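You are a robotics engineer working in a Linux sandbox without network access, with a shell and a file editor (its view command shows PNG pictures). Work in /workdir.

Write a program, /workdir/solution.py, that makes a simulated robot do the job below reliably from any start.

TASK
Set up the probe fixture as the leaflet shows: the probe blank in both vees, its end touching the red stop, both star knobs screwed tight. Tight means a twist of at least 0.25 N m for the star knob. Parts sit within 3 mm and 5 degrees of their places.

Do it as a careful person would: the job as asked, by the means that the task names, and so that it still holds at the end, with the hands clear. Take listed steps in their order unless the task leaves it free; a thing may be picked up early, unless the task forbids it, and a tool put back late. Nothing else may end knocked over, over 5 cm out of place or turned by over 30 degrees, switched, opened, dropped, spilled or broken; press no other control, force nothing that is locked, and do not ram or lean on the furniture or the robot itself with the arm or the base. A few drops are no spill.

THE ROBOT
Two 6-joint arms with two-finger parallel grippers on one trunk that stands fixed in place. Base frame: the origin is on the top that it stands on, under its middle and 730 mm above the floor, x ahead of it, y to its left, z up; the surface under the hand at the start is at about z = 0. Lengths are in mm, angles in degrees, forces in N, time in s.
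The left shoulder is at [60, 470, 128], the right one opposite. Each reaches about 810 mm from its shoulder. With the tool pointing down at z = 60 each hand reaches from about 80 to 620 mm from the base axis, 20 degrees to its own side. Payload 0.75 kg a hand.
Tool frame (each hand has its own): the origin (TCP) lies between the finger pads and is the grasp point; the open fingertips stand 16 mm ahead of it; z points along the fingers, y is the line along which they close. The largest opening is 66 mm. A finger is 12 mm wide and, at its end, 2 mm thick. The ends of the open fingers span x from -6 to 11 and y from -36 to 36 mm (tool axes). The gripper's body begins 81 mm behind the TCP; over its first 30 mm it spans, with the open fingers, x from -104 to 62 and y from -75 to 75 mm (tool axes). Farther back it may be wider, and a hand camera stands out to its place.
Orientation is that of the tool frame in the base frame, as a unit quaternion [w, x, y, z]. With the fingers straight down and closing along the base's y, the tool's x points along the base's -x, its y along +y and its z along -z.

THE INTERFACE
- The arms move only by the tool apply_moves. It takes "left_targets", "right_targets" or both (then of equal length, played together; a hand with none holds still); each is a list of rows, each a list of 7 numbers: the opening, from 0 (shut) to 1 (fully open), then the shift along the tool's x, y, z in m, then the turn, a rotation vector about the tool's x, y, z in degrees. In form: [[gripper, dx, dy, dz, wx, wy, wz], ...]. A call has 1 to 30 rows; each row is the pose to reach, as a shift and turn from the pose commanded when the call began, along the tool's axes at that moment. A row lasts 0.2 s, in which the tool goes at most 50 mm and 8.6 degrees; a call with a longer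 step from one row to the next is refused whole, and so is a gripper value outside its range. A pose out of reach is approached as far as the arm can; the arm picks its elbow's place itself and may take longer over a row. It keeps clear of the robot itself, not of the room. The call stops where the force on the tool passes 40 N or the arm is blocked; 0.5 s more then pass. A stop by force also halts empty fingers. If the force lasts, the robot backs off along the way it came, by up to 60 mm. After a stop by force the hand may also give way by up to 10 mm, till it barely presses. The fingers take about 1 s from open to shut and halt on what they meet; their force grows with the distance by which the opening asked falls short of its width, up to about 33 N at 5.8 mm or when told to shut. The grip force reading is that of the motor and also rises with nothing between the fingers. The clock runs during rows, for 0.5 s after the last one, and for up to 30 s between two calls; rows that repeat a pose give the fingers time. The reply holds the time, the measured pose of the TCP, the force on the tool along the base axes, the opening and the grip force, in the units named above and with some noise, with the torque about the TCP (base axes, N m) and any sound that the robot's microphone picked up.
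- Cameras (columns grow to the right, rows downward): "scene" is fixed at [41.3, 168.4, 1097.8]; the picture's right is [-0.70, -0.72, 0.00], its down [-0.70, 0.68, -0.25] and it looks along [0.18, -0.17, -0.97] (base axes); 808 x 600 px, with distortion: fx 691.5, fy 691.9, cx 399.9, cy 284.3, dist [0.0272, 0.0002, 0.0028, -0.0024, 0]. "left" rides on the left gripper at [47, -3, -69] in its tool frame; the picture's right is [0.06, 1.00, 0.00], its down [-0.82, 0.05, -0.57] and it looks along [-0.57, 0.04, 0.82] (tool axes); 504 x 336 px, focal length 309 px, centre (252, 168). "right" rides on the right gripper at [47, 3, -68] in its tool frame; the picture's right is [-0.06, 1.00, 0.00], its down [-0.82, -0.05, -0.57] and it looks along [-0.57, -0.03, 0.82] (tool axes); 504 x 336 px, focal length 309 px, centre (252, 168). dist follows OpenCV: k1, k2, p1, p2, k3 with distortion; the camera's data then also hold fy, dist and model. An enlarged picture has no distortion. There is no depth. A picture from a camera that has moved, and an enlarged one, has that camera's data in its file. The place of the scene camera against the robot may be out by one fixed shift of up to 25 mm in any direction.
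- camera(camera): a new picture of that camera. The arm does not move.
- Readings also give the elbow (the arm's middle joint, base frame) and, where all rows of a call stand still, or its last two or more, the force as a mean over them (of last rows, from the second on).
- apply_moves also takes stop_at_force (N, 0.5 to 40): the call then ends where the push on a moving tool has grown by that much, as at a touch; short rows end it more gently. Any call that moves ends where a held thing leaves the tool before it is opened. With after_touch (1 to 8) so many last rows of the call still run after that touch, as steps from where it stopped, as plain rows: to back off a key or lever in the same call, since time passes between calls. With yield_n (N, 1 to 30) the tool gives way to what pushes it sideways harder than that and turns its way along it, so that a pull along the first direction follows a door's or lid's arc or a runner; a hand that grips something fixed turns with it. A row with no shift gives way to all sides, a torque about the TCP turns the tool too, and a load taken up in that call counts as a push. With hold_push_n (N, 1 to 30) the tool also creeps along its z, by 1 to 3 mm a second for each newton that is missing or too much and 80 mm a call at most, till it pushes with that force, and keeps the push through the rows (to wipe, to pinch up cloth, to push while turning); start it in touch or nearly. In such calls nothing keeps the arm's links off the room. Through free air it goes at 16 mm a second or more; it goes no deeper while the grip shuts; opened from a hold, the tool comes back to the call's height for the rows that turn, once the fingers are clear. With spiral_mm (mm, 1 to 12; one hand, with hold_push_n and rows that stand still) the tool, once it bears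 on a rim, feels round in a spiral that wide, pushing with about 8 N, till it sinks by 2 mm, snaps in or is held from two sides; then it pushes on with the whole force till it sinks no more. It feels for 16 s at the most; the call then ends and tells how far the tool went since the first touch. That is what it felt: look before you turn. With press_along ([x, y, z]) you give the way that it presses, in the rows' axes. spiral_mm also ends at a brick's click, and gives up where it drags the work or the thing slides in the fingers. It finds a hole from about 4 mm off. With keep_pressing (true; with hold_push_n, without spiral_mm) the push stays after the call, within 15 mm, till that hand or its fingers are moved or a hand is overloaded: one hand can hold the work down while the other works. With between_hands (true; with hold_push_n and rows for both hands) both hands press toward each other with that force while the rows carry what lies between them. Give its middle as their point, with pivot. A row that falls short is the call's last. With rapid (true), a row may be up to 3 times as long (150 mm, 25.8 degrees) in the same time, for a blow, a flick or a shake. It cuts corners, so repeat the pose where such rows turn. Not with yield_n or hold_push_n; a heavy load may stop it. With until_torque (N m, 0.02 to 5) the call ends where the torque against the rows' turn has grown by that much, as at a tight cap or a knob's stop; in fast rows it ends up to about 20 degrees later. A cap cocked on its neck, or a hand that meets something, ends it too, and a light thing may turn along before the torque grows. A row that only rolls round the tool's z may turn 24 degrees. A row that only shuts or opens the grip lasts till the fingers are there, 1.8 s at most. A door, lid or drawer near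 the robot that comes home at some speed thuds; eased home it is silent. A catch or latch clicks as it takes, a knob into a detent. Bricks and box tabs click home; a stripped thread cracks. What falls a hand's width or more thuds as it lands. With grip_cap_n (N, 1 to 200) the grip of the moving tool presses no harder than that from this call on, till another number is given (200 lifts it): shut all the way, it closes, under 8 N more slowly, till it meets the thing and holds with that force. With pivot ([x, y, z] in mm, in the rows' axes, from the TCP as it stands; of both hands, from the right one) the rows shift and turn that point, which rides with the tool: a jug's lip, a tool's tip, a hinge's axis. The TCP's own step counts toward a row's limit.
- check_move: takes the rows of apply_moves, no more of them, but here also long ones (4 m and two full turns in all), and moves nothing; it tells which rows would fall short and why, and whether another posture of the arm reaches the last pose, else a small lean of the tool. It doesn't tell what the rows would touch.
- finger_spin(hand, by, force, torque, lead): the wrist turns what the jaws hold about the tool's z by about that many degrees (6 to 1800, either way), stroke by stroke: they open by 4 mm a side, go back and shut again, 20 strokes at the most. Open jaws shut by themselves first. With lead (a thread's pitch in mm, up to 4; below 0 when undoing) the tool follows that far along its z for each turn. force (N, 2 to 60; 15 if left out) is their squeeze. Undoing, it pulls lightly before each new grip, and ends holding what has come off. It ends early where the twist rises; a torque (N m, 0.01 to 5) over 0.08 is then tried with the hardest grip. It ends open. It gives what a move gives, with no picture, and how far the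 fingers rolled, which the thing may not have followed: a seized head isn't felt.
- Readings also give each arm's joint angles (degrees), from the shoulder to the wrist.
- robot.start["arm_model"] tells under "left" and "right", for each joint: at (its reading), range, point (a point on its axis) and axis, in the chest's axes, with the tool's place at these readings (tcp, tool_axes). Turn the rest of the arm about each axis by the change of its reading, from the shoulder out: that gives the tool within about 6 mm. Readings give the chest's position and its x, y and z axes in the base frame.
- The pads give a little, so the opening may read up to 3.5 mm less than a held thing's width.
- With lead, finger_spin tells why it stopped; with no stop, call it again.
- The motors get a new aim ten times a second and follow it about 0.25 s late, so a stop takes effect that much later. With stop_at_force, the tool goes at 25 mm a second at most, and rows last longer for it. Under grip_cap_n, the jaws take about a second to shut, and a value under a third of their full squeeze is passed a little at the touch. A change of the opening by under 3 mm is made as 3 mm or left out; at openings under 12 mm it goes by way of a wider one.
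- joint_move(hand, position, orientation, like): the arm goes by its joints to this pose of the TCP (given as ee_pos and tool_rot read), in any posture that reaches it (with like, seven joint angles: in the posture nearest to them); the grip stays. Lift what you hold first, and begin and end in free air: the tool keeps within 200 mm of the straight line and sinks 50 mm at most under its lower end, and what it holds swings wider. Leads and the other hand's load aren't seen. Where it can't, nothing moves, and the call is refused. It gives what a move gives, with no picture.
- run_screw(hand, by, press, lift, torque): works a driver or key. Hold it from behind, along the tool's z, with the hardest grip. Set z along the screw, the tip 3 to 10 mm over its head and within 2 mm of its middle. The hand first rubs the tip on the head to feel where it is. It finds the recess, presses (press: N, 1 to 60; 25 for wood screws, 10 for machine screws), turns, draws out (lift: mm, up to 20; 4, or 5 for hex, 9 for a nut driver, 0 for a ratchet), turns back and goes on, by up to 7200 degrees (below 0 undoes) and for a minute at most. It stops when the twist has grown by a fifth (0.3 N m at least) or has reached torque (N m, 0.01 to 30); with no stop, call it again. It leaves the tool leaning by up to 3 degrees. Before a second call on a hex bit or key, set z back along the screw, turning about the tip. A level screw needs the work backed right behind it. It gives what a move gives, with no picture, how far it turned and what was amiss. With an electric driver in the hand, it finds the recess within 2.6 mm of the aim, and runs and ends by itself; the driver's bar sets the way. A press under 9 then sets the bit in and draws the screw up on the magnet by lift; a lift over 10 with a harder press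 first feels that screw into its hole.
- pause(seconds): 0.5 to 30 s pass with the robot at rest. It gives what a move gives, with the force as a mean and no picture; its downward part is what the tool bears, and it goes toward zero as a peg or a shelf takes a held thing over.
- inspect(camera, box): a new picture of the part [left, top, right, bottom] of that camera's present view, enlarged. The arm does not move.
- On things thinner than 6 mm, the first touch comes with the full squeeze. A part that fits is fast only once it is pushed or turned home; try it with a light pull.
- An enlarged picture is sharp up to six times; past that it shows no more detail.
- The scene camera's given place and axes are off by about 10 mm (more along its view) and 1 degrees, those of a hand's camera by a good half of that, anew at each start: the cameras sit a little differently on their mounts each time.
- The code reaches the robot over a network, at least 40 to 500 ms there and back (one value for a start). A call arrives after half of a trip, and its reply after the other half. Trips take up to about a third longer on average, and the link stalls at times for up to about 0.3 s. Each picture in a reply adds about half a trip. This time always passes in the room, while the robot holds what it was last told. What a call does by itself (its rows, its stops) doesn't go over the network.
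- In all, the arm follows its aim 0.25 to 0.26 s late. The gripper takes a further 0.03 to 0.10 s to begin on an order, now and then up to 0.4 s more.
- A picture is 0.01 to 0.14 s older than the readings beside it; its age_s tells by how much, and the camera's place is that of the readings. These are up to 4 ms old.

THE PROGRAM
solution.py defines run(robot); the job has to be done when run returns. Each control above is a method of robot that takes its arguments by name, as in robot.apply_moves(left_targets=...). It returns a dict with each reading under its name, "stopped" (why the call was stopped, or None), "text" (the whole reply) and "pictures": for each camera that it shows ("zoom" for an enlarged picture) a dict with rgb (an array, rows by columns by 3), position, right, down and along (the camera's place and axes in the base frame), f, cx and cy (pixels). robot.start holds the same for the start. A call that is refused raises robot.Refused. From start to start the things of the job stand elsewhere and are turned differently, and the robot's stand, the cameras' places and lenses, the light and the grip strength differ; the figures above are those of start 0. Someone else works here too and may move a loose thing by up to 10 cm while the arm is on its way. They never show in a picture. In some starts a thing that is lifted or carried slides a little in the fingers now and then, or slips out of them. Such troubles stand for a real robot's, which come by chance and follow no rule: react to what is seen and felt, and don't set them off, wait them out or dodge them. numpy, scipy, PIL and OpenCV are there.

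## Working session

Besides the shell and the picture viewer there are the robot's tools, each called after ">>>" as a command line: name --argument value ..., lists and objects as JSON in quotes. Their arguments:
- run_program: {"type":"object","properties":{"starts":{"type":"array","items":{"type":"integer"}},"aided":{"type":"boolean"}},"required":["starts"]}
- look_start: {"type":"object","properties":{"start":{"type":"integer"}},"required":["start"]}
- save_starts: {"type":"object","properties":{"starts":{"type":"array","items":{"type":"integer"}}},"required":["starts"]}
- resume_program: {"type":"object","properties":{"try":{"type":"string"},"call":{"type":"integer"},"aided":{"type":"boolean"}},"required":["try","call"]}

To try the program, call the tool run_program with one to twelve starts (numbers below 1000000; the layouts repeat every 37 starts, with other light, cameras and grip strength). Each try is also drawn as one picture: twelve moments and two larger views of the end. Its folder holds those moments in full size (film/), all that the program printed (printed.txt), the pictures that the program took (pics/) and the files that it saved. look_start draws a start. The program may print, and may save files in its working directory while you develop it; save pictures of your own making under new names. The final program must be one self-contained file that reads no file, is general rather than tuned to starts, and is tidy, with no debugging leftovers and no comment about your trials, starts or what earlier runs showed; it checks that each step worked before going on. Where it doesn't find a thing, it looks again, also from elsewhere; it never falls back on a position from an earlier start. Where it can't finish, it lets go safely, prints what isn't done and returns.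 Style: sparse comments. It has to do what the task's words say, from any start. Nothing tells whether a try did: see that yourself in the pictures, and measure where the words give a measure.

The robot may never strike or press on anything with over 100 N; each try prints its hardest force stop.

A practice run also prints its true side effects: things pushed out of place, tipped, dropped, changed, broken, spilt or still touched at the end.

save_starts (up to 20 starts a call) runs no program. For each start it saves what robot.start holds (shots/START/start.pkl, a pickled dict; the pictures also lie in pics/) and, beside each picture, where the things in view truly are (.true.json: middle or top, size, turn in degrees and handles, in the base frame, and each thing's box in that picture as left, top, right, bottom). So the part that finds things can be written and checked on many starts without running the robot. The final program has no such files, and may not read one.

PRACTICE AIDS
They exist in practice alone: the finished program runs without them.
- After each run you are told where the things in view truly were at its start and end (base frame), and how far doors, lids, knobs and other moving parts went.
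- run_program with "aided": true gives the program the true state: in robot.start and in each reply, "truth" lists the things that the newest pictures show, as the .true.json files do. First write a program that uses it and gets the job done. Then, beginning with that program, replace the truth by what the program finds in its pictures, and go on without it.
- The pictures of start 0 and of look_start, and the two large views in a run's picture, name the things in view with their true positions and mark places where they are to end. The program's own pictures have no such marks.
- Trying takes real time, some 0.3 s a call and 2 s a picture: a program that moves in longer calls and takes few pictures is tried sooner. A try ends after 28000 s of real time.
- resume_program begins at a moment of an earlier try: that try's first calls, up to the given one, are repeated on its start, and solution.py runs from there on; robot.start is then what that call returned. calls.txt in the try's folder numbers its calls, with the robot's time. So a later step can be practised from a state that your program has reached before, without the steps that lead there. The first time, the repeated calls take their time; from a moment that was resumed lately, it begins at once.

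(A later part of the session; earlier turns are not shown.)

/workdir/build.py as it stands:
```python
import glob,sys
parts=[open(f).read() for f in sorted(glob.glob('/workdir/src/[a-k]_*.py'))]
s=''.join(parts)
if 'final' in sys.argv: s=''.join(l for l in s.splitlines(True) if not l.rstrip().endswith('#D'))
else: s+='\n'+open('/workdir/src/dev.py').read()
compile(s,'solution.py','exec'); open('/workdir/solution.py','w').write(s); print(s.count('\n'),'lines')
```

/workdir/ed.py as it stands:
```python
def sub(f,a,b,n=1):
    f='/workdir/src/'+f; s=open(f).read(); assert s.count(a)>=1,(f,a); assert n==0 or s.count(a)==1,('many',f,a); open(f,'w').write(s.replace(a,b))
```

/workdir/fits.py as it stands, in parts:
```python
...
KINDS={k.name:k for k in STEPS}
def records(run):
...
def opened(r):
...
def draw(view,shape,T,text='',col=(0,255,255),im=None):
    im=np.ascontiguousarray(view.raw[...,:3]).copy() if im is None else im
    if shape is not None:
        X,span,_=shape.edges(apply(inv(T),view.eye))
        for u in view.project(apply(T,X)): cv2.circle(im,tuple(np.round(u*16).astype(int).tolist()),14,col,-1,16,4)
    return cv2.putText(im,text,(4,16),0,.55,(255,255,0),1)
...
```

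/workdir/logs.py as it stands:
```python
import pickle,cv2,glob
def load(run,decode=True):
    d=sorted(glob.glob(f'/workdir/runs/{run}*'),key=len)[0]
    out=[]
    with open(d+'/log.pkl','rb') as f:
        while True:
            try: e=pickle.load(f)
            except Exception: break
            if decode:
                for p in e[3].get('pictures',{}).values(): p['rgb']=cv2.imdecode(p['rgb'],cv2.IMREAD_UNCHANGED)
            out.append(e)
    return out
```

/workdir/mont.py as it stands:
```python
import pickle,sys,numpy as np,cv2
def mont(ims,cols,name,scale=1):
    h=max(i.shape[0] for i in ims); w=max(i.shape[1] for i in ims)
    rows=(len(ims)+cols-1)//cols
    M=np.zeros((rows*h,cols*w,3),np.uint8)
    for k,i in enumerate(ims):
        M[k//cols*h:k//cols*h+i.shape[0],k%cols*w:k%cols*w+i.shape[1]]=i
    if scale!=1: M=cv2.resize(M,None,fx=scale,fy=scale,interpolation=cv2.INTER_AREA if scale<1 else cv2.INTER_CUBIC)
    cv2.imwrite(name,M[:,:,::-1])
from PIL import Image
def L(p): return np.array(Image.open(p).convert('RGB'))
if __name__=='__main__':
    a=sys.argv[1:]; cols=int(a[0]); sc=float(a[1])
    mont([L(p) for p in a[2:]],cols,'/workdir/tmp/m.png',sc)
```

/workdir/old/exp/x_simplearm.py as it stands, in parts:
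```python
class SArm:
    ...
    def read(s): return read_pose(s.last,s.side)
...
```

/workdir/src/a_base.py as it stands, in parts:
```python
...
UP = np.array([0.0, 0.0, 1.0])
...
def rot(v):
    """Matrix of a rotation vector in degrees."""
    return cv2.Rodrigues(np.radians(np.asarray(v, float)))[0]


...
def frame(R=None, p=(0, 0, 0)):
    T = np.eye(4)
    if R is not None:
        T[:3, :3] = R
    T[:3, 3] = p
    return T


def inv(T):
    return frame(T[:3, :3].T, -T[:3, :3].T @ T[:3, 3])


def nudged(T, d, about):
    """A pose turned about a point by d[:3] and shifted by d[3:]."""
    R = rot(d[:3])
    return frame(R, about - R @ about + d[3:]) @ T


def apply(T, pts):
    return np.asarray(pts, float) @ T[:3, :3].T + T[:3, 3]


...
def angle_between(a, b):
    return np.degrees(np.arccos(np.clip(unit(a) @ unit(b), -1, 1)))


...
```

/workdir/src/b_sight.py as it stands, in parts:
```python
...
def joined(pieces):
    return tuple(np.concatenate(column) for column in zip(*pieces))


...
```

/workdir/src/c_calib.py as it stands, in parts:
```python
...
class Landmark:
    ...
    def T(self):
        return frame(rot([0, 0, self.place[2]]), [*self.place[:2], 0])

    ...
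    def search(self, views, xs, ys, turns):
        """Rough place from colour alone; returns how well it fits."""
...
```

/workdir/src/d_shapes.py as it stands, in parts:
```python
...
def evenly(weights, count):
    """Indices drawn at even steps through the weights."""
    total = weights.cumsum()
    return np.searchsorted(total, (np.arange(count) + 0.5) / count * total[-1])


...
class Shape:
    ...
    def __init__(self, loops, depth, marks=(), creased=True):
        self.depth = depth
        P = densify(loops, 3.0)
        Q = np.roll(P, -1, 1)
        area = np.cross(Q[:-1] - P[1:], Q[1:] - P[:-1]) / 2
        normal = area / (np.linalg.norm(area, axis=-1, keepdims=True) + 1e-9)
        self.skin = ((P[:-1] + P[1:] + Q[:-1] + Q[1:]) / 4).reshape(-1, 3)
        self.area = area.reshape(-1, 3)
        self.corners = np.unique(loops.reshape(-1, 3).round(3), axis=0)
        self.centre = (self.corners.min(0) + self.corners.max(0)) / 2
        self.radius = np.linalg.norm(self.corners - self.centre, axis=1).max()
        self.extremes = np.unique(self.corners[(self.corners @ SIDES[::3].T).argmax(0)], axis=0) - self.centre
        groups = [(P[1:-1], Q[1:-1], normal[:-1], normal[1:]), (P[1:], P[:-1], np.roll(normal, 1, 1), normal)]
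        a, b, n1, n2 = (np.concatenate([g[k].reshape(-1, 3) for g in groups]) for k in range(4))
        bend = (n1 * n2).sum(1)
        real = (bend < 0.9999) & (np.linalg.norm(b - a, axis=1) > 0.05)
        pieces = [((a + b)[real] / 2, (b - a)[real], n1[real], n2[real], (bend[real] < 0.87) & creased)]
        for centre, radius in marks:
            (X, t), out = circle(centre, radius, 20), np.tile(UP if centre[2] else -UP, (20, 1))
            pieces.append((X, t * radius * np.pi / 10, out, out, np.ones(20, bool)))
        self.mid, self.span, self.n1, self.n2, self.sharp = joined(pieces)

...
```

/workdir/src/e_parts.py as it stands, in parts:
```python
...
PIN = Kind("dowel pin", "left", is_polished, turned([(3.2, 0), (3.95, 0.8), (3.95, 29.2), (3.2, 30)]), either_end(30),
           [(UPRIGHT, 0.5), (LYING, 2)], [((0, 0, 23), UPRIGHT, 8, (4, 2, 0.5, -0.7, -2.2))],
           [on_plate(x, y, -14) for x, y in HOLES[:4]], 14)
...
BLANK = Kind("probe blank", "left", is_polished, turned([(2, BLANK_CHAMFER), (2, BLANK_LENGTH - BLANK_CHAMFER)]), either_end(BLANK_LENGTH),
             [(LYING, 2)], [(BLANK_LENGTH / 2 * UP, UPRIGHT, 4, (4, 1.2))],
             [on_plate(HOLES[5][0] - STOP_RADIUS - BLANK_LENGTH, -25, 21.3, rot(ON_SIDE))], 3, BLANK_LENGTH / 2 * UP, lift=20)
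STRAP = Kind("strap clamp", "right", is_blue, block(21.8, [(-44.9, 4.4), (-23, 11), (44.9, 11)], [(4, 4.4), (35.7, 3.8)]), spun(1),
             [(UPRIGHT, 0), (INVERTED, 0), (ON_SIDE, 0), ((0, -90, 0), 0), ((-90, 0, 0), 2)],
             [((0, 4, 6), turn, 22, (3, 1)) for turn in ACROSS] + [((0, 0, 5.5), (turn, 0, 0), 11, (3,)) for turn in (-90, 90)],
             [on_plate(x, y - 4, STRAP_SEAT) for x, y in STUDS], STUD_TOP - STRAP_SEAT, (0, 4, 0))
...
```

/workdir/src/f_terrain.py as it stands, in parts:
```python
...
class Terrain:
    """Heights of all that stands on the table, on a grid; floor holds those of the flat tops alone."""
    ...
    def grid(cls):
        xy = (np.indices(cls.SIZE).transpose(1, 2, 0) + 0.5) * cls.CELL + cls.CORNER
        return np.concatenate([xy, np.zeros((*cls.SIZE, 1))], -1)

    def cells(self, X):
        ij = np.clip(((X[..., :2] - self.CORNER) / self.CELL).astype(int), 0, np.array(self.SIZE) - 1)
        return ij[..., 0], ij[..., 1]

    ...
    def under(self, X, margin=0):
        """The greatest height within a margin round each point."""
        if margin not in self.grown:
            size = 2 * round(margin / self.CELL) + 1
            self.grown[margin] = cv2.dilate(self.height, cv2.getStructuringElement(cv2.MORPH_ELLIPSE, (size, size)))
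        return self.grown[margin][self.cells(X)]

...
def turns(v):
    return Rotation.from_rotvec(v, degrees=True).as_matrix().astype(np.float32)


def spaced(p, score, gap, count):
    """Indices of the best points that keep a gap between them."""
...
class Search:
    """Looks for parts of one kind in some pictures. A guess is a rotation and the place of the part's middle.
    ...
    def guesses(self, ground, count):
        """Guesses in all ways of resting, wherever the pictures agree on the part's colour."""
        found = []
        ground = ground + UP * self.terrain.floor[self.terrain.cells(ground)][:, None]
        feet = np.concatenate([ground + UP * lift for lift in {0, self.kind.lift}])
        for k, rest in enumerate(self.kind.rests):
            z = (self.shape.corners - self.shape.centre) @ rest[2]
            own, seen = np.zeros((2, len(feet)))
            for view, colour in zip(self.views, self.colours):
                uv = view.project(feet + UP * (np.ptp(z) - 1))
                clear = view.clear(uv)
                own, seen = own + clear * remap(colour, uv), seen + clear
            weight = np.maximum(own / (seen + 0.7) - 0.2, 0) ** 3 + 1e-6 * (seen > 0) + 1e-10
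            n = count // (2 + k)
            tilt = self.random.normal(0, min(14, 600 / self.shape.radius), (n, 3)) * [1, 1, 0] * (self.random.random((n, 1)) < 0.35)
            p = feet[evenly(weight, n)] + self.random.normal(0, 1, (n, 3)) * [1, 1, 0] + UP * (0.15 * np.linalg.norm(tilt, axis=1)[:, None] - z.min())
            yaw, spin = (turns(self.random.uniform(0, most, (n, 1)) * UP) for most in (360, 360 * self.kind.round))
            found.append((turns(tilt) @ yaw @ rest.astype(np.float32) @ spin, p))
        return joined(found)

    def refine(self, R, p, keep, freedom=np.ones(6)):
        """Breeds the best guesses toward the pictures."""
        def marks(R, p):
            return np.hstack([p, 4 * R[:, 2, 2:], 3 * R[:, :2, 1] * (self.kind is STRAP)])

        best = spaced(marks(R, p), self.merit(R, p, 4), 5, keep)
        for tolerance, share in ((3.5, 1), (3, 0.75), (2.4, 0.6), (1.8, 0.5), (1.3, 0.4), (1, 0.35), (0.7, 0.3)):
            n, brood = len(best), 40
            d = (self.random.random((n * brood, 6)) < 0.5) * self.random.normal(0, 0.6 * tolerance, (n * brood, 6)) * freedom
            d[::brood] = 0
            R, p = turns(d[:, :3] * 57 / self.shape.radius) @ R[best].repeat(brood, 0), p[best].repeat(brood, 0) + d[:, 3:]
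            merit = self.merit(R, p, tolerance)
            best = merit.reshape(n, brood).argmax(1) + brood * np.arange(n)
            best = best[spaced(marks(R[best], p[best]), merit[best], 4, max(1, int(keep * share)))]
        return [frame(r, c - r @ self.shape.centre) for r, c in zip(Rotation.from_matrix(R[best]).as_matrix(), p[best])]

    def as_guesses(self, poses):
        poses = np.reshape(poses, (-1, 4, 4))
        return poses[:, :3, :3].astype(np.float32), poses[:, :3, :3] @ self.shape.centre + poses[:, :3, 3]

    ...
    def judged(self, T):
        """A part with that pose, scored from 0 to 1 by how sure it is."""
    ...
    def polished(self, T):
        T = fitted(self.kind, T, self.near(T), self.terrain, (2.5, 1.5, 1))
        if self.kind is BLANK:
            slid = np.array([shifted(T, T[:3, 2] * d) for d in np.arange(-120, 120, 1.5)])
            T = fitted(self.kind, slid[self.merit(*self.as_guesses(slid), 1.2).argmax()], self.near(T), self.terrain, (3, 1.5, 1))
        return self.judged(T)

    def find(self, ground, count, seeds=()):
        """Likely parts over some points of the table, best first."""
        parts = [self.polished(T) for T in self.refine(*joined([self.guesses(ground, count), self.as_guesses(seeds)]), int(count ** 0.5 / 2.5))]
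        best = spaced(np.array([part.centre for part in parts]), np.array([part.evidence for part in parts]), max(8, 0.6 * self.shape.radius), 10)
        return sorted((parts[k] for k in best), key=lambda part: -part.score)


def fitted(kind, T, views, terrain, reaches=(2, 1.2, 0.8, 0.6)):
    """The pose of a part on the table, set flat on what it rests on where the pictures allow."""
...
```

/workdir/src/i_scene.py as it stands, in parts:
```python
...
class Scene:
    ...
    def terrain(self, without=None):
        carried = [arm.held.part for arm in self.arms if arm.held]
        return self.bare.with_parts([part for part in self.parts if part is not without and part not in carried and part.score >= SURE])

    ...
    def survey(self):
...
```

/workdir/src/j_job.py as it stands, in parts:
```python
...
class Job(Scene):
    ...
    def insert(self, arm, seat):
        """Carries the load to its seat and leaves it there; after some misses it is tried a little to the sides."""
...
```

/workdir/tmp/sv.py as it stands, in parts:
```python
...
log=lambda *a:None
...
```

View /workdir/tmp/m.png

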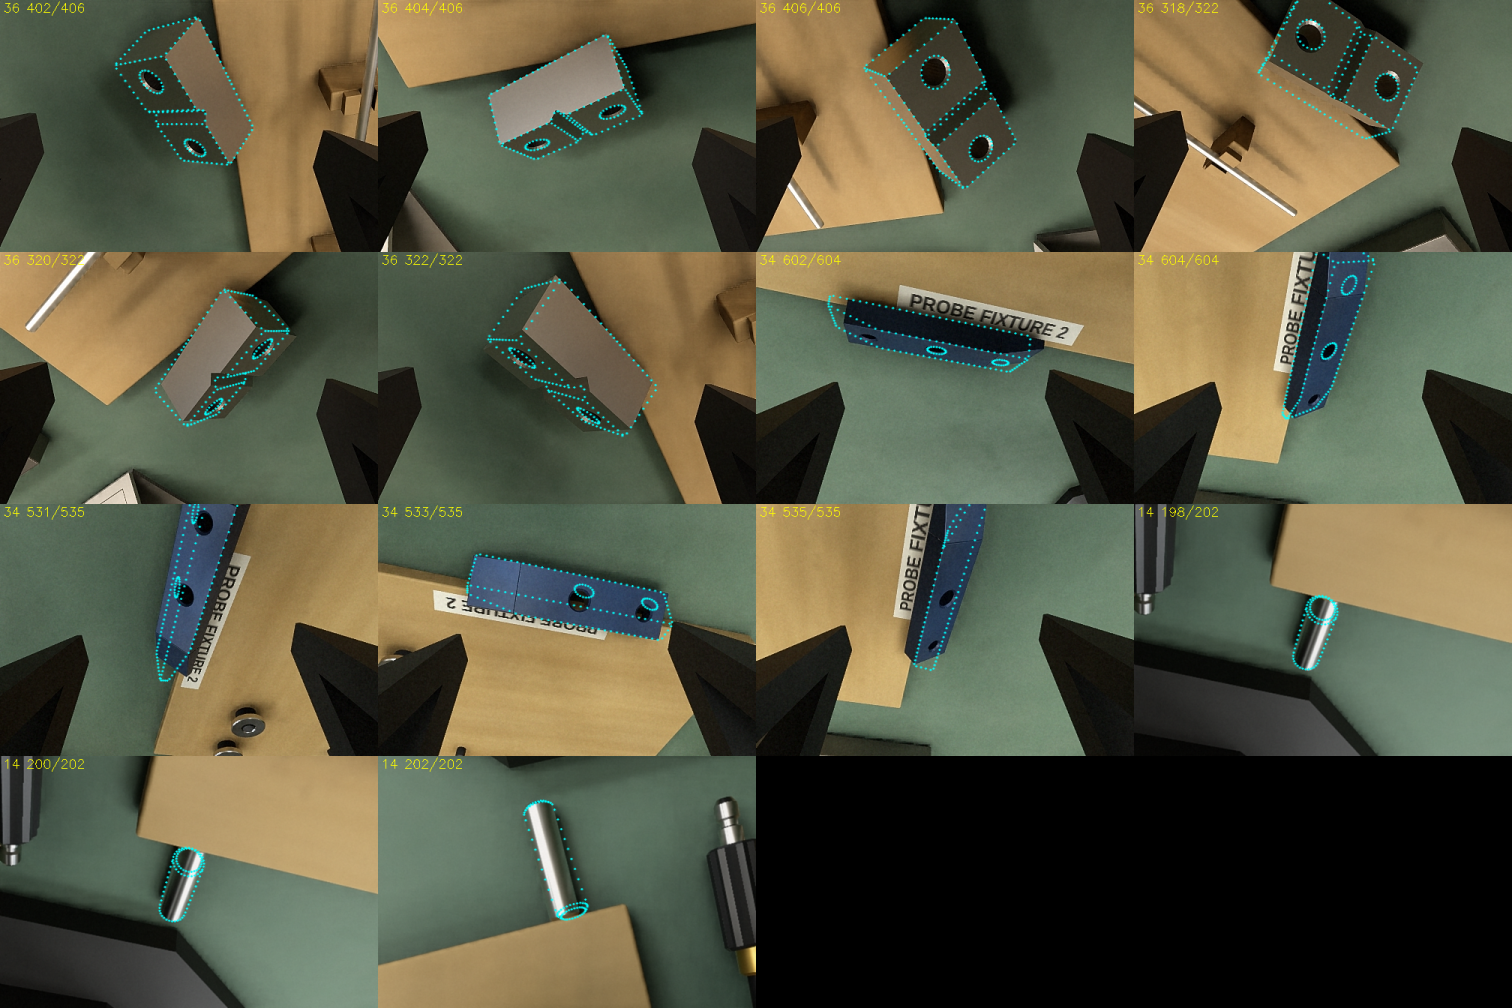

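```bash
cd /workdir
cat > tmp/ex0.py <<'E'
"""collects examine records with the nearest true part"""
import sys; sys.path.insert(0,'/workdir')
from fits import *
import os,re
out=[]
for d in sorted(glob.glob('/workdir/runs/01[57]_*')):
    run=os.path.basename(d); L=load(run,False)
    txt=open(d+'/log.txt').read().split('\n')
    pl=[float(x) for x in re.search(r'plate \[(.*?)\]',''.join(txt)).group(1).split()]
    truth={n:r['true'] for n,name,kw,r in L if r.get('true')}
    tp=next(t for t in truth[0] if t[0]=='tooling plate')
    G=frame(rot([0,0,pl[2]]),[*pl[:2],0])@inv(frame(rot([0,0,tp[3]]),[*tp[1][:2],0]))
    sc={int(l.split('|')[0]):float(re.search(r'score ([\d.]+)',l).group(1)) for l in txt if ' examine ' in l}
    for r in records(run):
        if r['where']!='examine': continue
        kind=KINDS[r['kind']]; c=apply(r['prior'],kind.shape.centre)
        ts=[(np.linalg.norm(apply(G,t[1])-c),apply(G,t[1]),t[2],t[3]) for v in r['views'] for t in truth.get(v['n'],[]) if kind.name.split()[-1] in t[0]]
        r['true']=min(ts,key=lambda t:t[0]) if ts else (999,None,0,0); r['score']=sc.get(r['n'])
        r['pics']={v['n']:r['pics'][v['n']] for v in r['views']}
        if r['score'] is not None and (r['score']<0.62 or r['true'][2]>3): out.append(r)
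pickle.dump(out,open('/workdir/tmp/ex.pkl','wb'))
print(len(out),sum(r['true'][0]<16 for r in out))
for k,r in enumerate(out):
    if r['true'][0]<20: print(k,r['run'][2:],r['n'],r['kind'],len(r['views']),'%.2f'%r['score'],'gap %.0f tilt %.0f/%.0f'%(np.linalg.norm(apply(r['T'],KINDS[r['kind']].shape.centre)-r['true'][1]),r['true'][2],angle_between(r['T'][:3,2],UP)),end=' | ')
E
export OMP_NUM_THREADS=1; time python tmp/ex0.py; ls -la tmp/ex.pkl; df -h /workdir | tail -1
```

```text
514 290
0 5_start0 100 dowel pin 2 0.61 gap 2 tilt 0/0 | 1 5_start0 191 dowel pin 2 0.61 gap 1 tilt 90/90 | 2 5_start0 193 dowel pin 3 0.69 gap 2 tilt 90/90 | 3 5_start0 216 dowel pin 2 0.68 gap 2 tilt 90/90 | 4 5_start0 218 dowel pin 3 0.72 gap 2 tilt 90/90 | 5 5_start0 338 end stop 2 0.79 gap 4 tilt 90/90 | 6 5_start0 340 end stop 3 0.69 gap 4 tilt 90/90 | 7 5_start0 363 end stop 2 0.78 gap 1 tilt 90/90 | 8 5_start0 365 end stop 3 0.80 gap 1 tilt 90/90 | 9 5_start0 580 probe blank 4 0.52 gap 3 tilt 0/90 | 10 5_start0 582 probe blank 5 0.55 gap 3 tilt 0/90 | 11 5_start0 625 probe blank 5 0.61 gap 1 tilt 2/90 | 12 5_start1 129 dowel pin 2 0.61 gap 1 tilt 0/0 | 13 5_start1 352 vee block 2 0.68 gap 1 tilt 14/14 | 14 5_start1 355 vee block 3 0.66 gap 1 tilt 14/167 | 15 5_start1 380 vee block 2 0.77 gap 1 tilt 90/90 | 16 5_start1 382 vee block 3 0.71 gap 1 tilt 90/90 | 17 5_start1 412 vee block 2 0.71 gap 2 tilt 14/14 | 18 5_start1 414 vee block 3 0.71 gap 2 tilt 14/14 | 19 5_start1 644 probe blank 4 0.55 gap 1 tilt 0/90 | 21 5_start1 891 star knob 2 0.64 gap 3 tilt 180/180 | 22 5_start1 893 star knob 3 0.68 gap 2 tilt 180/180 | 23 5_start1 916 star knob 2 0.65 gap 2 tilt 90/90 | 24 5_start1 918 star knob 3 0.63 gap 2 tilt 90/90 | 25 5_start10 100 dowel pin 2 0.60 gap 1 tilt 0/0 | 26 5_start10 294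 vee block 2 0.17 gap 8 tilt 22/113 | 27 5_start10 296 vee block 3 0.54 gap 2 tilt 22/23 | 28 5_start10 343 height setter 2 0.71 gap 2 tilt 90/91 | 29 5_start10 345 height setter 3 0.69 gap 2 tilt 90/91 | 30 5_start10 417 end stop 2 0.78 gap 1 tilt 90/90 | 31 5_start10 419 end stop 3 0.77 gap 1 tilt 90/90 | 32 5_start10 442 end stop 2 0.73 gap 2 tilt 90/90 | 33 5_start10 444 end stop 3 0.73 gap 2 tilt 90/90 | 34 5_start10 568 probe blank 4 0.39 gap 2 tilt 0/90 | 35 5_start10 570 probe blank 5 0.51 gap 2 tilt 0/90 | 36 5_start10 609 strap clamp 2 0.77 gap 1 tilt 12/12 | 37 5_start10 611 strap clamp 3 0.75 gap 1 tilt 12/12 | 38 5_start14 211 dowel pin 2 0.66 gap 3 tilt 90/90 | 39 5_start14 213 dowel pin 3 0.74 gap 3 tilt 90/90 | 40 5_start14 236 dowel pin 2 0.71 gap 2 tilt 90/90 | 41 5_start14 238 dowel pin 3 0.72 gap 1 tilt 90/90 | 42 5_start14 377 end stop 2 0.81 gap 1 tilt 180/180 | 43 5_start14 379 end stop 3 0.78 gap 1 tilt 180/180 | 44 5_start14 402 end stop 2 0.80 gap 1 tilt 180/180 | 45 5_start14 404 end stop 3 0.80 gap 1 tilt 180/180 | 46 5_start14 428 end stop 2 0.73 gap 1 tilt 90/90 | 47 5_start14 430 end stop 3 0.76 gap 1 tilt 90/90 | 48 5_start14 508 end stop 2 0.79 gap 1 tilt 90/90 | 49 5_start14 511 end stop 3 0.79 gap 1 tilt 90/90 | 50 5_start14 560 heel post 2 0.65 gap 1 tilt 90/90 | 51 5_start14 562 heel post 3 0.62 gap 1 tilt 90/90 | 52 5_start14 585 heel post 2 0.66 gap 1 tilt 90/90 | 53 5_start14 587 heel post 3 0.70 gap 1 tilt 90/90 | 54 5_start14 651 probe blank 4 0.37 gap 2 tilt 0/90 | 55 5_start14 653 probe blank 5 0.56 gap 2 tilt 0/90 | 92 5_start16 449 dowel pin 2 0.43 gap 2 tilt 0/0 | 94 5_start16 615 height setter 2 0.84 gap 1 tilt 180/180 | 95 5_start16 617 height setter 3 0.84 gap 1 tilt 180/180 | 96 5_start16 641 height setter 2 0.69 gap 1 tilt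 90/90 | 97 5_start16 643 height setter 3 0.70 gap 1 tilt 90/90 | 98 5_start16 652 height setter 2 0.69 gap 2 tilt 90/91 | 99 5_start16 654 height setter 3 0.67 gap 2 tilt 90/91 | 100 5_start16 738 heel post 2 0.74 gap 3 tilt 90/90 | 101 5_start16 740 heel post 3 0.74 gap 2 tilt 90/90 | 102 5_start16 764 heel post 2 0.76 gap 1 tilt 90/90 | 103 5_start16 766 heel post 3 0.79 gap 1 tilt 90/90 | 104 5_start16 804 heel post 2 0.73 gap 2 tilt 90/90 | 105 5_start16 806 heel post 3 0.73 gap 2 tilt 90/90 | 106 5_start16 843 probe blank 4 0.59 gap 2 tilt 0/90 | 107 5_start16 918 strap clamp 2 0.74 gap 2 tilt 10/10 | 108 5_start16 920 strap clamp 3 0.77 gap 2 tilt 10/10 | 109 5_start22 129 dowel pin 2 0.56 gap 4 tilt 90/90 | 110 5_start22 132 dowel pin 3 0.65 gap 4 tilt 90/90 | 111 5_start22 156 dowel pin 2 0.72 gap 2 tilt 90/90 | 112 5_start22 158 dowel pin 3 0.74 gap 2 tilt 90/90 | 114 5_start22 182 dowel pin 2 0.67 gap 1 tilt 90/90 | 115 5_start22 184 dowel pin 3 0.67 gap 1 tilt 90/90 | 116 5_start22 454 end stop 2 0.80 gap 2 tilt 96/95 | 117 5_start22 456 end stop 3 0.76 gap 2 tilt 96/95 | 118 5_start22 479 end stop 2 0.72 gap 2 tilt 90/90 | 119 5_start22 481 end stop 3 0.76 gap 2 tilt 90/90 | 120 5_start22 580 heel post 2 0.32 gap 2 tilt 103/70 | 121 5_start22 582 heel post 3 0.63 gap 2 tilt 103/103 | 122 5_start22 605 heel post 2 0.70 gap 1 tilt 90/90 | 123 5_start22 607 heel post 3 0.72 gap 1 tilt 90/90 | 124 5_start22 661 probe blank 4 0.50 gap 2 tilt 0/90 | 125 5_start28 100 dowel pin 2 0.47 gap 1 tilt 0/0 | 143 5_start28 388 dowel pin 2 0.39 gap 1 tilt 0/0 | 144 5_start28 716 strap clamp 2 0.80 gap 1 tilt 9/9 | 145 5_start28 718 strap clamp 3 0.73 gap 0 tilt 9/9 | 146 5_start28 895 star knob 2 0.69 gap 0 tilt 90/90 | 147 5_start28 897 star knob 3 0.64 gap 0 tilt 90/90 |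 148 5_start28 921 star knob 2 0.78 gap 1 tilt 90/90 | 149 5_start28 923 star knob 3 0.73 gap 1 tilt 90/90 | 150 5_start32 130 dowel pin 2 0.36 gap 1 tilt 0/0 | 151 5_start32 132 dowel pin 3 0.61 gap 1 tilt 0/0 | 164 5_start32 375 dowel pin 2 0.61 gap 1 tilt 0/0 | 169 5_start34 100 dowel pin 2 0.59 gap 3 tilt 0/0 | 170 5_start34 254 vee block 2 0.79 gap 1 tilt 18/18 | 171 5_start34 256 vee block 3 0.76 gap 1 tilt 18/18 | 172 5_start34 286 height setter 2 0.61 gap 2 tilt 90/90 | 173 5_start34 288 height setter 3 0.67 gap 2 tilt 90/90 | 175 5_start34 331 height setter 2 0.63 gap 2 tilt 90/90 | 176 5_start34 334 height setter 3 0.56 gap 2 tilt 90/90 | 177 5_start34 339 height setter 2 0.16 gap 22 tilt 90/14 | 178 5_start34 342 height setter 3 0.12 gap 17 tilt 90/36 | 179 5_start34 347 height setter 2 0.64 gap 2 tilt 90/90 | 180 5_start34 350 height setter 3 0.62 gap 2 tilt 90/90 | 181 5_start34 356 height setter 2 0.65 gap 2 tilt 90/90 | 182 5_start34 359 height setter 3 0.60 gap 2 tilt 90/90 | 183 5_start34 365 height setter 2 0.65 gap 3 tilt 90/90 | 184 5_start34 368 height setter 3 0.58 gap 3 tilt 90/90 | 185 5_start34 374 height setter 2 0.67 gap 2 tilt 90/90 | 186 5_start34 377 height setter 3 0.60 gap 2 tilt 90/90 | 187 5_start34 383 height setter 2 0.65 gap 3 tilt 90/90 | 188 5_start34 386 height setter 3 0.63 gap 2 tilt 90/90 | 189 5_start34 392 height setter 2 0.65 gap 3 tilt 90/90 | 190 5_start34 395 height setter 3 0.63 gap 2 tilt 90/90 | 191 5_start34 401 height setter 2 0.67 gap 2 tilt 90/90 | 192 5_start34 404 height setter 3 0.60 gap 2 tilt 90/90 | 193 5_start34 410 height setter 2 0.62 gap 2 tilt 90/90 | 194 5_start34 413 height setter 3 0.58 gap 2 tilt 90/90 | 195 5_start34 419 height setter 2 0.67 gap 2 tilt 90/90 | 196 5_start34 422 height setter 3 0.64 gap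 2 tilt 90/90 | 197 5_start34 428 height setter 2 0.67 gap 2 tilt 90/90 | 198 5_start34 431 height setter 3 0.63 gap 2 tilt 90/90 | 199 5_start34 437 height setter 2 0.65 gap 2 tilt 90/90 | 200 5_start34 440 height setter 3 0.59 gap 2 tilt 90/90 | 201 5_start34 446 height setter 2 0.65 gap 2 tilt 90/90 | 202 5_start34 449 height setter 3 0.60 gap 2 tilt 90/90 | 203 5_start34 455 height setter 2 0.66 gap 2 tilt 90/90 | 204 5_start34 458 height setter 3 0.58 gap 2 tilt 90/90 | 205 5_start34 464 height setter 2 0.61 gap 2 tilt 90/90 | 206 5_start34 467 height setter 3 0.58 gap 2 tilt 90/90 | 207 5_start36 100 dowel pin 2 0.61 gap 1 tilt 0/0 | 208 5_start36 132 dowel pin 2 0.60 gap 2 tilt 0/0 | 210 5_start36 331 vee block 2 0.28 gap 12 tilt 35/104 | 211 5_start36 333 vee block 3 0.52 gap 2 tilt 35/145 | 212 5_start36 357 vee block 2 0.80 gap 1 tilt 90/90 | 213 5_start36 359 vee block 3 0.76 gap 1 tilt 90/90 | 214 5_start36 383 vee block 2 0.61 gap 2 tilt 90/90 | 215 5_start36 385 vee block 3 0.68 gap 2 tilt 90/90 | 318 5_start4 251 vee block 2 0.81 gap 4 tilt 15/16 | 319 5_start4 253 vee block 3 0.77 gap 4 tilt 15/15 | 320 5_start4 330 end stop 2 0.84 gap 1 tilt 180/180 | 321 5_start4 332 end stop 3 0.81 gap 1 tilt 180/180 | 322 5_start4 358 end stop 2 0.79 gap 1 tilt 90/90 | 323 5_start4 360 end stop 3 0.78 gap 1 tilt 90/90 | 324 5_start4 460 probe blank 4 0.49 gap 4 tilt 0/90 | 325 5_start4 462 probe blank 5 0.56 gap 4 tilt 0/90 | 326 5_start9 100 dowel pin 2 0.29 gap 2 tilt 0/1 | 327 5_start9 102 dowel pin 3 0.49 gap 2 tilt 0/0 | 328 5_start9 131 dowel pin 2 0.60 gap 1 tilt 0/0 | 329 5_start9 163 dowel pin 2 0.56 gap 2 tilt 0/0 | 330 5_start9 192 dowel pin 2 0.57 gap 1 tilt 0/0 | 331 5_start9 393 heel post 2 0.63 gap 2 tilt 123/124 | 332 5_start9 395 heel post 3 0.61 gap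 2 tilt 123/124 | 333 5_start9 418 heel post 2 0.69 gap 1 tilt 90/90 | 334 5_start9 420 heel post 3 0.35 gap 1 tilt 90/90 | 335 5_start9 434 heel post 2 0.74 gap 1 tilt 90/90 | 336 5_start9 436 heel post 3 0.70 gap 1 tilt 90/90 | 337 5_start9 445 heel post 2 0.64 gap 0 tilt 90/90 | 338 5_start9 447 heel post 3 0.68 gap 0 tilt 90/90 | 339 5_start9 494 probe blank 4 0.54 gap 2 tilt 0/90 | 340 5_start9 496 probe blank 5 0.43 gap 1 tilt 0/90 | 341 7_start0 104 dowel pin 2 0.56 gap 2 tilt 0/0 | 342 7_start0 194 dowel pin 2 0.75 gap 1 tilt 90/90 | 343 7_start0 196 dowel pin 3 0.68 gap 1 tilt 90/90 | 344 7_start0 219 dowel pin 2 0.62 gap 1 tilt 90/90 | 345 7_start0 221 dowel pin 3 0.59 gap 1 tilt 90/90 | 347 7_start0 329 height setter 2 0.69 gap 3 tilt 90/90 | 348 7_start0 331 height setter 3 0.67 gap 3 tilt 90/90 | 349 7_start0 373 end stop 2 0.80 gap 4 tilt 90/90 | 350 7_start0 375 end stop 3 0.79 gap 4 tilt 90/90 | 351 7_start0 399 end stop 2 0.74 gap 1 tilt 90/90 | 352 7_start0 401 end stop 3 0.74 gap 1 tilt 90/90 | 353 7_start0 499 probe blank 4 0.37 gap 3 tilt 0/90 | 354 7_start0 501 probe blank 5 0.48 gap 3 tilt 0/90 | 355 7_start1 104 dowel pin 2 0.59 gap 0 tilt 0/0 | 356 7_start1 227 vee block 2 0.73 gap 1 tilt 14/14 | 357 7_start1 229 vee block 3 0.75 gap 1 tilt 14/14 | 358 7_start1 260 vee block 2 0.79 gap 1 tilt 14/14 | 359 7_start1 262 vee block 3 0.72 gap 1 tilt 14/14 | 360 7_start1 475 probe blank 4 0.48 gap 4 tilt 0/90 | 361 7_start1 723 star knob 2 0.60 gap 2 tilt 180/180 | 362 7_start1 725 star knob 3 0.62 gap 2 tilt 180/180 | 363 7_start1 749 star knob 2 0.73 gap 2 tilt 90/89 | 364 7_start1 751 star knob 3 0.68 gap 1 tilt 90/91 | 365 7_start10 262 vee block 2 0.48 gap 2 tilt 22/23 | 366 7_start10 264 vee block 3 0.50 gap 2 tilt 22/23 | 367 7_start10 300 height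 setter 2 0.68 gap 2 tilt 90/91 | 368 7_start10 302 height setter 3 0.58 gap 2 tilt 90/90 | 369 7_start10 343 end stop 2 0.76 gap 1 tilt 90/90 | 370 7_start10 345 end stop 3 0.75 gap 1 tilt 90/90 | 371 7_start10 370 end stop 2 0.82 gap 1 tilt 90/90 | 372 7_start10 372 end stop 3 0.75 gap 1 tilt 90/90 | 373 7_start10 473 probe blank 4 0.46 gap 6 tilt 0/92 | 374 7_start10 475 probe blank 5 0.57 gap 2 tilt 0/90 | 375 7_start10 517 strap clamp 2 0.76 gap 1 tilt 12/12 | 376 7_start10 519 strap clamp 3 0.76 gap 1 tilt 12/12 | 377 7_start14 200 dowel pin 2 0.38 gap 11 tilt 90/109 | 378 7_start14 202 dowel pin 3 0.41 gap 3 tilt 90/106 | 383 7_start14 252 dowel pin 2 0.37 gap 9 tilt 90/72 | 384 7_start14 254 dowel pin 3 0.53 gap 3 tilt 90/90 | 385 7_start14 277 dowel pin 2 0.66 gap 1 tilt 180/0 | 386 7_start14 418 end stop 2 0.71 gap 1 tilt 180/180 | 387 7_start14 420 end stop 3 0.74 gap 1 tilt 180/180 | 388 7_start14 443 end stop 2 0.70 gap 2 tilt 180/180 | 389 7_start14 445 end stop 3 0.75 gap 2 tilt 180/180 | 390 7_start14 469 end stop 2 0.80 gap 1 tilt 90/90 | 391 7_start14 471 end stop 3 0.80 gap 1 tilt 90/90 | 392 7_start14 518 heel post 2 0.63 gap 1 tilt 90/90 | 393 7_start14 520 heel post 3 0.62 gap 1 tilt 90/90 | 394 7_start14 545 heel post 2 0.74 gap 1 tilt 90/90 | 395 7_start14 547 heel post 3 0.77 gap 1 tilt 90/90 | 396 7_start14 620 probe blank 4 0.55 gap 4 tilt 0/90 | 397 7_start14 622 probe blank 5 0.61 gap 2 tilt 0/90 | 398 7_start14 772 washer 2 0.60 gap 2 tilt 0/0 | 399 7_start22 139 dowel pin 2 0.67 gap 4 tilt 90/89 | 400 7_start22 144 dowel pin 2 0.63 gap 4 tilt 90/89 | 401 7_start22 149 dowel pin 2 0.61 gap 4 tilt 90/90 | 402 7_start22 154 dowel pin 2 0.59 gap 3 tilt 90/90 | 403 7_start22 159 dowel pin 2 0.60 gap 4 tilt 90/89 | 404 7_start22 164 dowel pin 2 0.64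 gap 4 tilt 90/89 | 405 7_start22 169 dowel pin 2 0.67 gap 4 tilt 90/89 | 406 7_start22 174 dowel pin 2 0.67 gap 4 tilt 90/89 | 407 7_start22 179 dowel pin 2 0.61 gap 4 tilt 90/89 | 408 7_start22 184 dowel pin 2 0.63 gap 4 tilt 90/91 | 409 7_start22 189 dowel pin 2 0.70 gap 4 tilt 90/90 | 410 7_start22 194 dowel pin 2 0.67 gap 4 tilt 90/89 | 411 7_start22 199 dowel pin 2 0.67 gap 4 tilt 90/90 | 412 7_start22 204 dowel pin 2 0.66 gap 4 tilt 90/89 | 413 7_start22 209 dowel pin 2 0.56 gap 3 tilt 90/90 | 414 7_start22 214 dowel pin 2 0.66 gap 4 tilt 90/89 | 415 7_start28 104 dowel pin 2 0.37 gap 1 tilt 0/0 | 416 7_start28 106 dowel pin 3 0.59 gap 1 tilt 0/0 | 423 7_start28 261 dowel pin 2 0.58 gap 1 tilt 0/1 | 425 7_start28 523 probe blank 4 0.61 gap 2 tilt 0/89 | 426 7_start28 595 strap clamp 2 0.55 gap 2 tilt 9/8 | 427 7_start28 598 strap clamp 3 0.65 gap 1 tilt 9/9 | 430 7_start28 818 star knob 2 0.69 gap 2 tilt 90/90 | 431 7_start28 820 star knob 3 0.63 gap 2 tilt 90/90 | 432 7_start28 844 star knob 2 0.79 gap 1 tilt 90/90 | 433 7_start28 846 star knob 3 0.76 gap 1 tilt 90/90 | 434 7_start30 104 dowel pin 2 0.60 gap 1 tilt 0/0 | 453 7_start30 564 heel post 2 0.59 gap 3 tilt 103/104 | 454 7_start30 567 heel post 3 0.62 gap 3 tilt 103/103 | 455 7_start30 591 heel post 2 0.68 gap 2 tilt 90/90 | 456 7_start30 593 heel post 3 0.69 gap 2 tilt 90/90 | 457 7_start30 628 probe blank 4 0.57 gap 2 tilt 0/90 | 458 7_start30 630 probe blank 5 0.58 gap 1 tilt 0/90 | 466 7_start34 259 vee block 2 0.73 gap 2 tilt 18/19 | 467 7_start34 261 vee block 3 0.70 gap 2 tilt 18/18 | 468 7_start34 292 height setter 2 0.62 gap 2 tilt 90/90 | 469 7_start34 294 height setter 3 0.68 gap 2 tilt 90/90 | 470 7_start34 318 height setter 2 0.70 gap 1 tilt 90/90 | 471 7_start34 320 height setter 3 0.68 gap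 1 tilt 90/90 | 472 7_start34 459 probe blank 4 0.53 gap 3 tilt 0/90 | 473 7_start34 461 probe blank 5 0.60 gap 2 tilt 0/90 | 474 7_start34 533 strap clamp 2 0.33 gap 3 tilt 38/82 | 475 7_start34 535 strap clamp 3 0.34 gap 3 tilt 38/98 | 476 7_start34 550 strap clamp 2 0.45 gap 4 tilt 38/176 | 477 7_start34 552 strap clamp 3 0.33 gap 6 tilt 38/81 | 478 7_start34 567 strap clamp 2 0.28 gap 9 tilt 38/2 | 479 7_start34 569 strap clamp 3 0.33 gap 9 tilt 38/171 | 480 7_start34 604 strap clamp 2 0.47 gap 8 tilt 38/37 | 481 7_start34 606 strap clamp 3 0.64 gap 1 tilt 38/143 | 482 7_start36 206 dowel pin 2 0.50 gap 3 tilt 0/0 | 483 7_start36 208 dowel pin 3 0.48 gap 3 tilt 0/0 | 485 7_start36 272 vee block 2 0.65 gap 2 tilt 35/145 | 486 7_start36 274 vee block 3 0.22 gap 4 tilt 35/62 | 488 7_start36 314 vee block 2 0.19 gap 17 tilt 35/73 | 489 7_start36 316 vee block 3 0.22 gap 11 tilt 35/74 | 490 7_start36 320 vee block 2 0.32 gap 4 tilt 35/19 | 491 7_start36 322 vee block 3 0.25 gap 4 tilt 35/50 | 496 7_start36 404 vee block 2 0.33 gap 2 tilt 35/35 | 497 7_start36 406 vee block 3 0.44 gap 2 tilt 35/35 | 499 7_start4 104 dowel pin 2 0.57 gap 3 tilt 0/0 | 500 7_start4 261 vee block 2 0.80 gap 4 tilt 15/15 | 501 7_start4 263 vee block 3 0.79 gap 4 tilt 15/16 | 502 7_start4 325 end stop 2 0.82 gap 2 tilt 180/180 | 503 7_start4 327 end stop 3 0.79 gap 1 tilt 180/180 | 504 7_start4 351 end stop 2 0.82 gap 1 tilt 90/90 | 505 7_start4 353 end stop 3 0.80 gap 1 tilt 90/90 | 506 7_start9 104 dowel pin 2 0.60 gap 3 tilt 0/0 | 507 7_start9 214 dowel pin 2 0.61 gap 2 tilt 0/0 | 508 7_start9 407 heel post 2 0.63 gap 2 tilt 123/124 | 509 7_start9 409 heel post 3 0.62 gap 2 tilt 123/124 | 510 7_start9 433 heel post 2 0.66 gap 1 tilt 90/90 | 511 7_start9 435 heel post 3 0.64 gap 1 tilt 90/90 |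 512 7_start9 475 probe blank 4 0.36 gap 1 tilt 0/90 | 513 7_start9 477 probe blank 5 0.46 gap 2 tilt 0/90 | -rw-r--r-- 1 agent agent 193158092 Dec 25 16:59 tmp/ex.pkl
/dev/vda        252G  6.1G   76G   8% /
real	0m14.462s
user	0m8.182s
sys	0m3.182s
```

```bash
cd /workdir && cat > tmp/ex1.py <<'E'
"""close-up search on the hard examine records"""
import sys; sys.path.insert(0,'/workdir')
from fits import *
R=pickle.load(open('/workdir/tmp/ex.pkl','rb'))
X=Terrain.grid()
def wrong(r,T):
    k=KINDS[r['kind']]; a=angle_between(T[:3,2],UP); t=r['true'][2]
    if k is BLANK: a=abs(a-90)
    if k is PIN: a,t=min(a,180-a),min(t,180-t)
    return np.linalg.norm(apply(T,k.shape.centre)-r['true'][1])>5 or abs(a-t)>4
which=sys.argv[1]
if which=='hard': ids=[k for k,r in enumerate(R) if r['true'][0]<17 and r['kind']!='probe blank' and (r['score']<.55 or wrong(r,r['T'])) and k not in(177,178)]
elif which=='false': ids=[k for k,r in enumerate(R) if r['true'][0]>30 and r['true'][0]<900 and r['score']>.27]
elif which=='blank': ids=[k for k,r in enumerate(R) if r['true'][0]<17 and r['kind']=='probe blank']
else: ids=[int(a) for a in sys.argv[1:]]
res=[];ims=[]
for k in ids:
    r=R[k]; kind,views,t=opened(r); c=apply(r['prior'],kind.shape.centre); t0=time.process_time()
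    best=Search(kind,views,t).study(X[np.linalg.norm((X-c)[...,:2],axis=-1)<16],r['prior'])
    bad=r['true'][0]<30 and wrong(r,best.T); res.append((k,best.T,best.score))
    print('%d %s%d %.2f%s>%.2f%s %.0fs'%(k,r['kind'].split()[-1],len(views),r['score'],'x'*int(r['true'][0]<30 and wrong(r,r['T'])),best.score,'X%.0f'%angle_between(best.T[:3,2],UP) if bad else '',time.process_time()-t0),end=' | ',flush=True)
    ims+=[draw(v,kind.shape,best.T,'%d %.2f'%(k,best.score)) for v in views]
if which.isdigit(): mont(ims,5,'/workdir/tmp/m.png',.6)
E
python - <<'E'
from ed import sub
sub('f_terrain.py','''            n = count // (2 + k)
            tilt = self.random.normal(0, min(14, 600 / self.shape.radius), (n, 3)) * [1, 1, 0] * (self.random.random((n, 1)) < 0.35)
            p = feet[evenly(weight, n)] + self.random.normal(0, 1, (n, 3)) * [1, 1, 0] + UP * (0.15 * np.linalg.norm(tilt, axis=1)[:, None] - z.min())
            yaw, spin = (turns(self.random.uniform(0, most, (n, 1)) * UP) for most in (360, 360 * self.kind.round))
            found.append((turns(tilt) @ yaw @ rest.astype(np.float32) @ spin, p))
        return joined(found)
''','''            n = count // (2 + k)
            p = feet[evenly(weight, n)] + self.random.normal(0, 1, (n, 3)) * [1, 1, 0] - UP * z.min()
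            edge = self.terrain.under(p, 2 * int(self.shape.radius / 2)) > self.terrain.floor[self.terrain.cells(p)]
            yaw, spin = (turns(self.random.uniform(0, most, (n, 1)) * UP) for most in (360, 360 * self.kind.round))
            R = yaw @ rest.astype(np.float32) @ spin
            found.append(self.leaned(R, p, self.random.random(n) < 0.5))
        return joined(found)

    def leaned(self, R, p, some):
        """Tips some guesses at random and lets them down on what is under them."""
        R[some] = turns(self.random.normal(0, 4 if self.kind is BLANK else 20, (some.sum(), 3)) * [1, 1, 0]) @ R[some]
        X = self.shape.samples @ R[some].transpose(0, 2, 1) + p[some, None]
        p[some, 2] += np.sort(self.terrain.under(X) - X[..., 2], 1)[:, -2]
        return R, p
''')
sub('f_terrain.py','''            edge = self.terrain.under(p, 2 * int(self.shape.radius / 2)) > self.terrain.floor[self.terrain.cells(p)]
''','')
sub('f_terrain.py','''    def refine(self, R, p, keep, freedom=np.ones(6)):
        """Breeds the best guesses toward the pictures."""
        def marks(R, p):
            return np.hstack([p, 4 * R[:, 2, 2:], 3 * R[:, :2, 1] * (self.kind is STRAP)])
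''','''    def refine(self, R, p, keep, lever):
        """Breeds the best guesses toward the pictures; the lever tells how much a turn sets two of them apart."""
        def marks(R, p):
            return np.hstack([p, lever * R[:, :, 2], lever * R[:, :, 1] * (not self.kind.round)])
''')
sub('f_terrain.py',"(n * brood, 6)) * freedom","(n * brood, 6))")
sub('f_terrain.py','''    def find(self, ground, count, seeds=()):
        """Likely parts over some points of the table, best first."""
        parts = [self.polished(T) for T in self.refine(*joined([self.guesses(ground, count), self.as_guesses(seeds)]), int(count ** 0.5 / 2.5))]
        best = spaced(np.array([part.centre for part in parts]), np.array([part.evidence for part in parts]), max(8, 0.6 * self.shape.radius), 10)
        return sorted((parts[k] for k in best), key=lambda part: -part.score)
''','''    def find(self, ground, count, lever=2.5):
        """Likely parts over some points of the table, best first."""
        parts = [self.polished(T) for T in self.refine(*self.guesses(ground, count), int(count ** 0.5 / 2.5), lever)]
        best = spaced(np.array([part.centre for part in parts]), np.array([part.evidence for part in parts]), max(8, 0.6 * self.shape.radius), 10)
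        return sorted((parts[k] for k in best), key=lambda part: -part.score)

    def study(self, ground, T):
        """The one part in close pictures; it is tried turned over, and while there is doubt the search is deepened."""
        def better(parts):
            return max(parts + [best], key=lambda part: part.evidence)

        best = self.polished(T)
        for count in (4000, 12000, 30000):
            best = better(self.find(ground, count, min(self.shape.radius / 2, 15)))
            turned_over = [nudged(best.T, np.r_[180 * axis, 0, 0, 0], best.centre) for axis in best.T[:3, :3].T]
            best = better([self.polished(T) for T in self.refine(*self.as_guesses(turned_over), 10, 15)])
            if not 0.12 < best.score < 0.6:
                break
        return self.judged(fitted(self.kind, best.T, self.views, self.terrain))
''')
sub('d_shapes.py','''        groups = [(P[1:-1]''','''        self.samples = np.vstack([self.extremes, self.skin[evenly(np.linalg.norm(self.area, axis=1), 80)] - self.centre])
        groups = [(P[1:-1]''')
E
export OMP_NUM_THREADS=1; python build.py; (python tmp/ex1.py hard > tmp/o1.txt 2>&1 & python tmp/ex1.py false > tmp/o2.txt 2>&1; wait); cat tmp/o1.txt; echo; echo; cat tmp/o2.txt
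```

```text
2170 lines
Still running in the background as job /tmp/bash_jobs.1000/e2bf8d1ffe58 (pid 8057).
```

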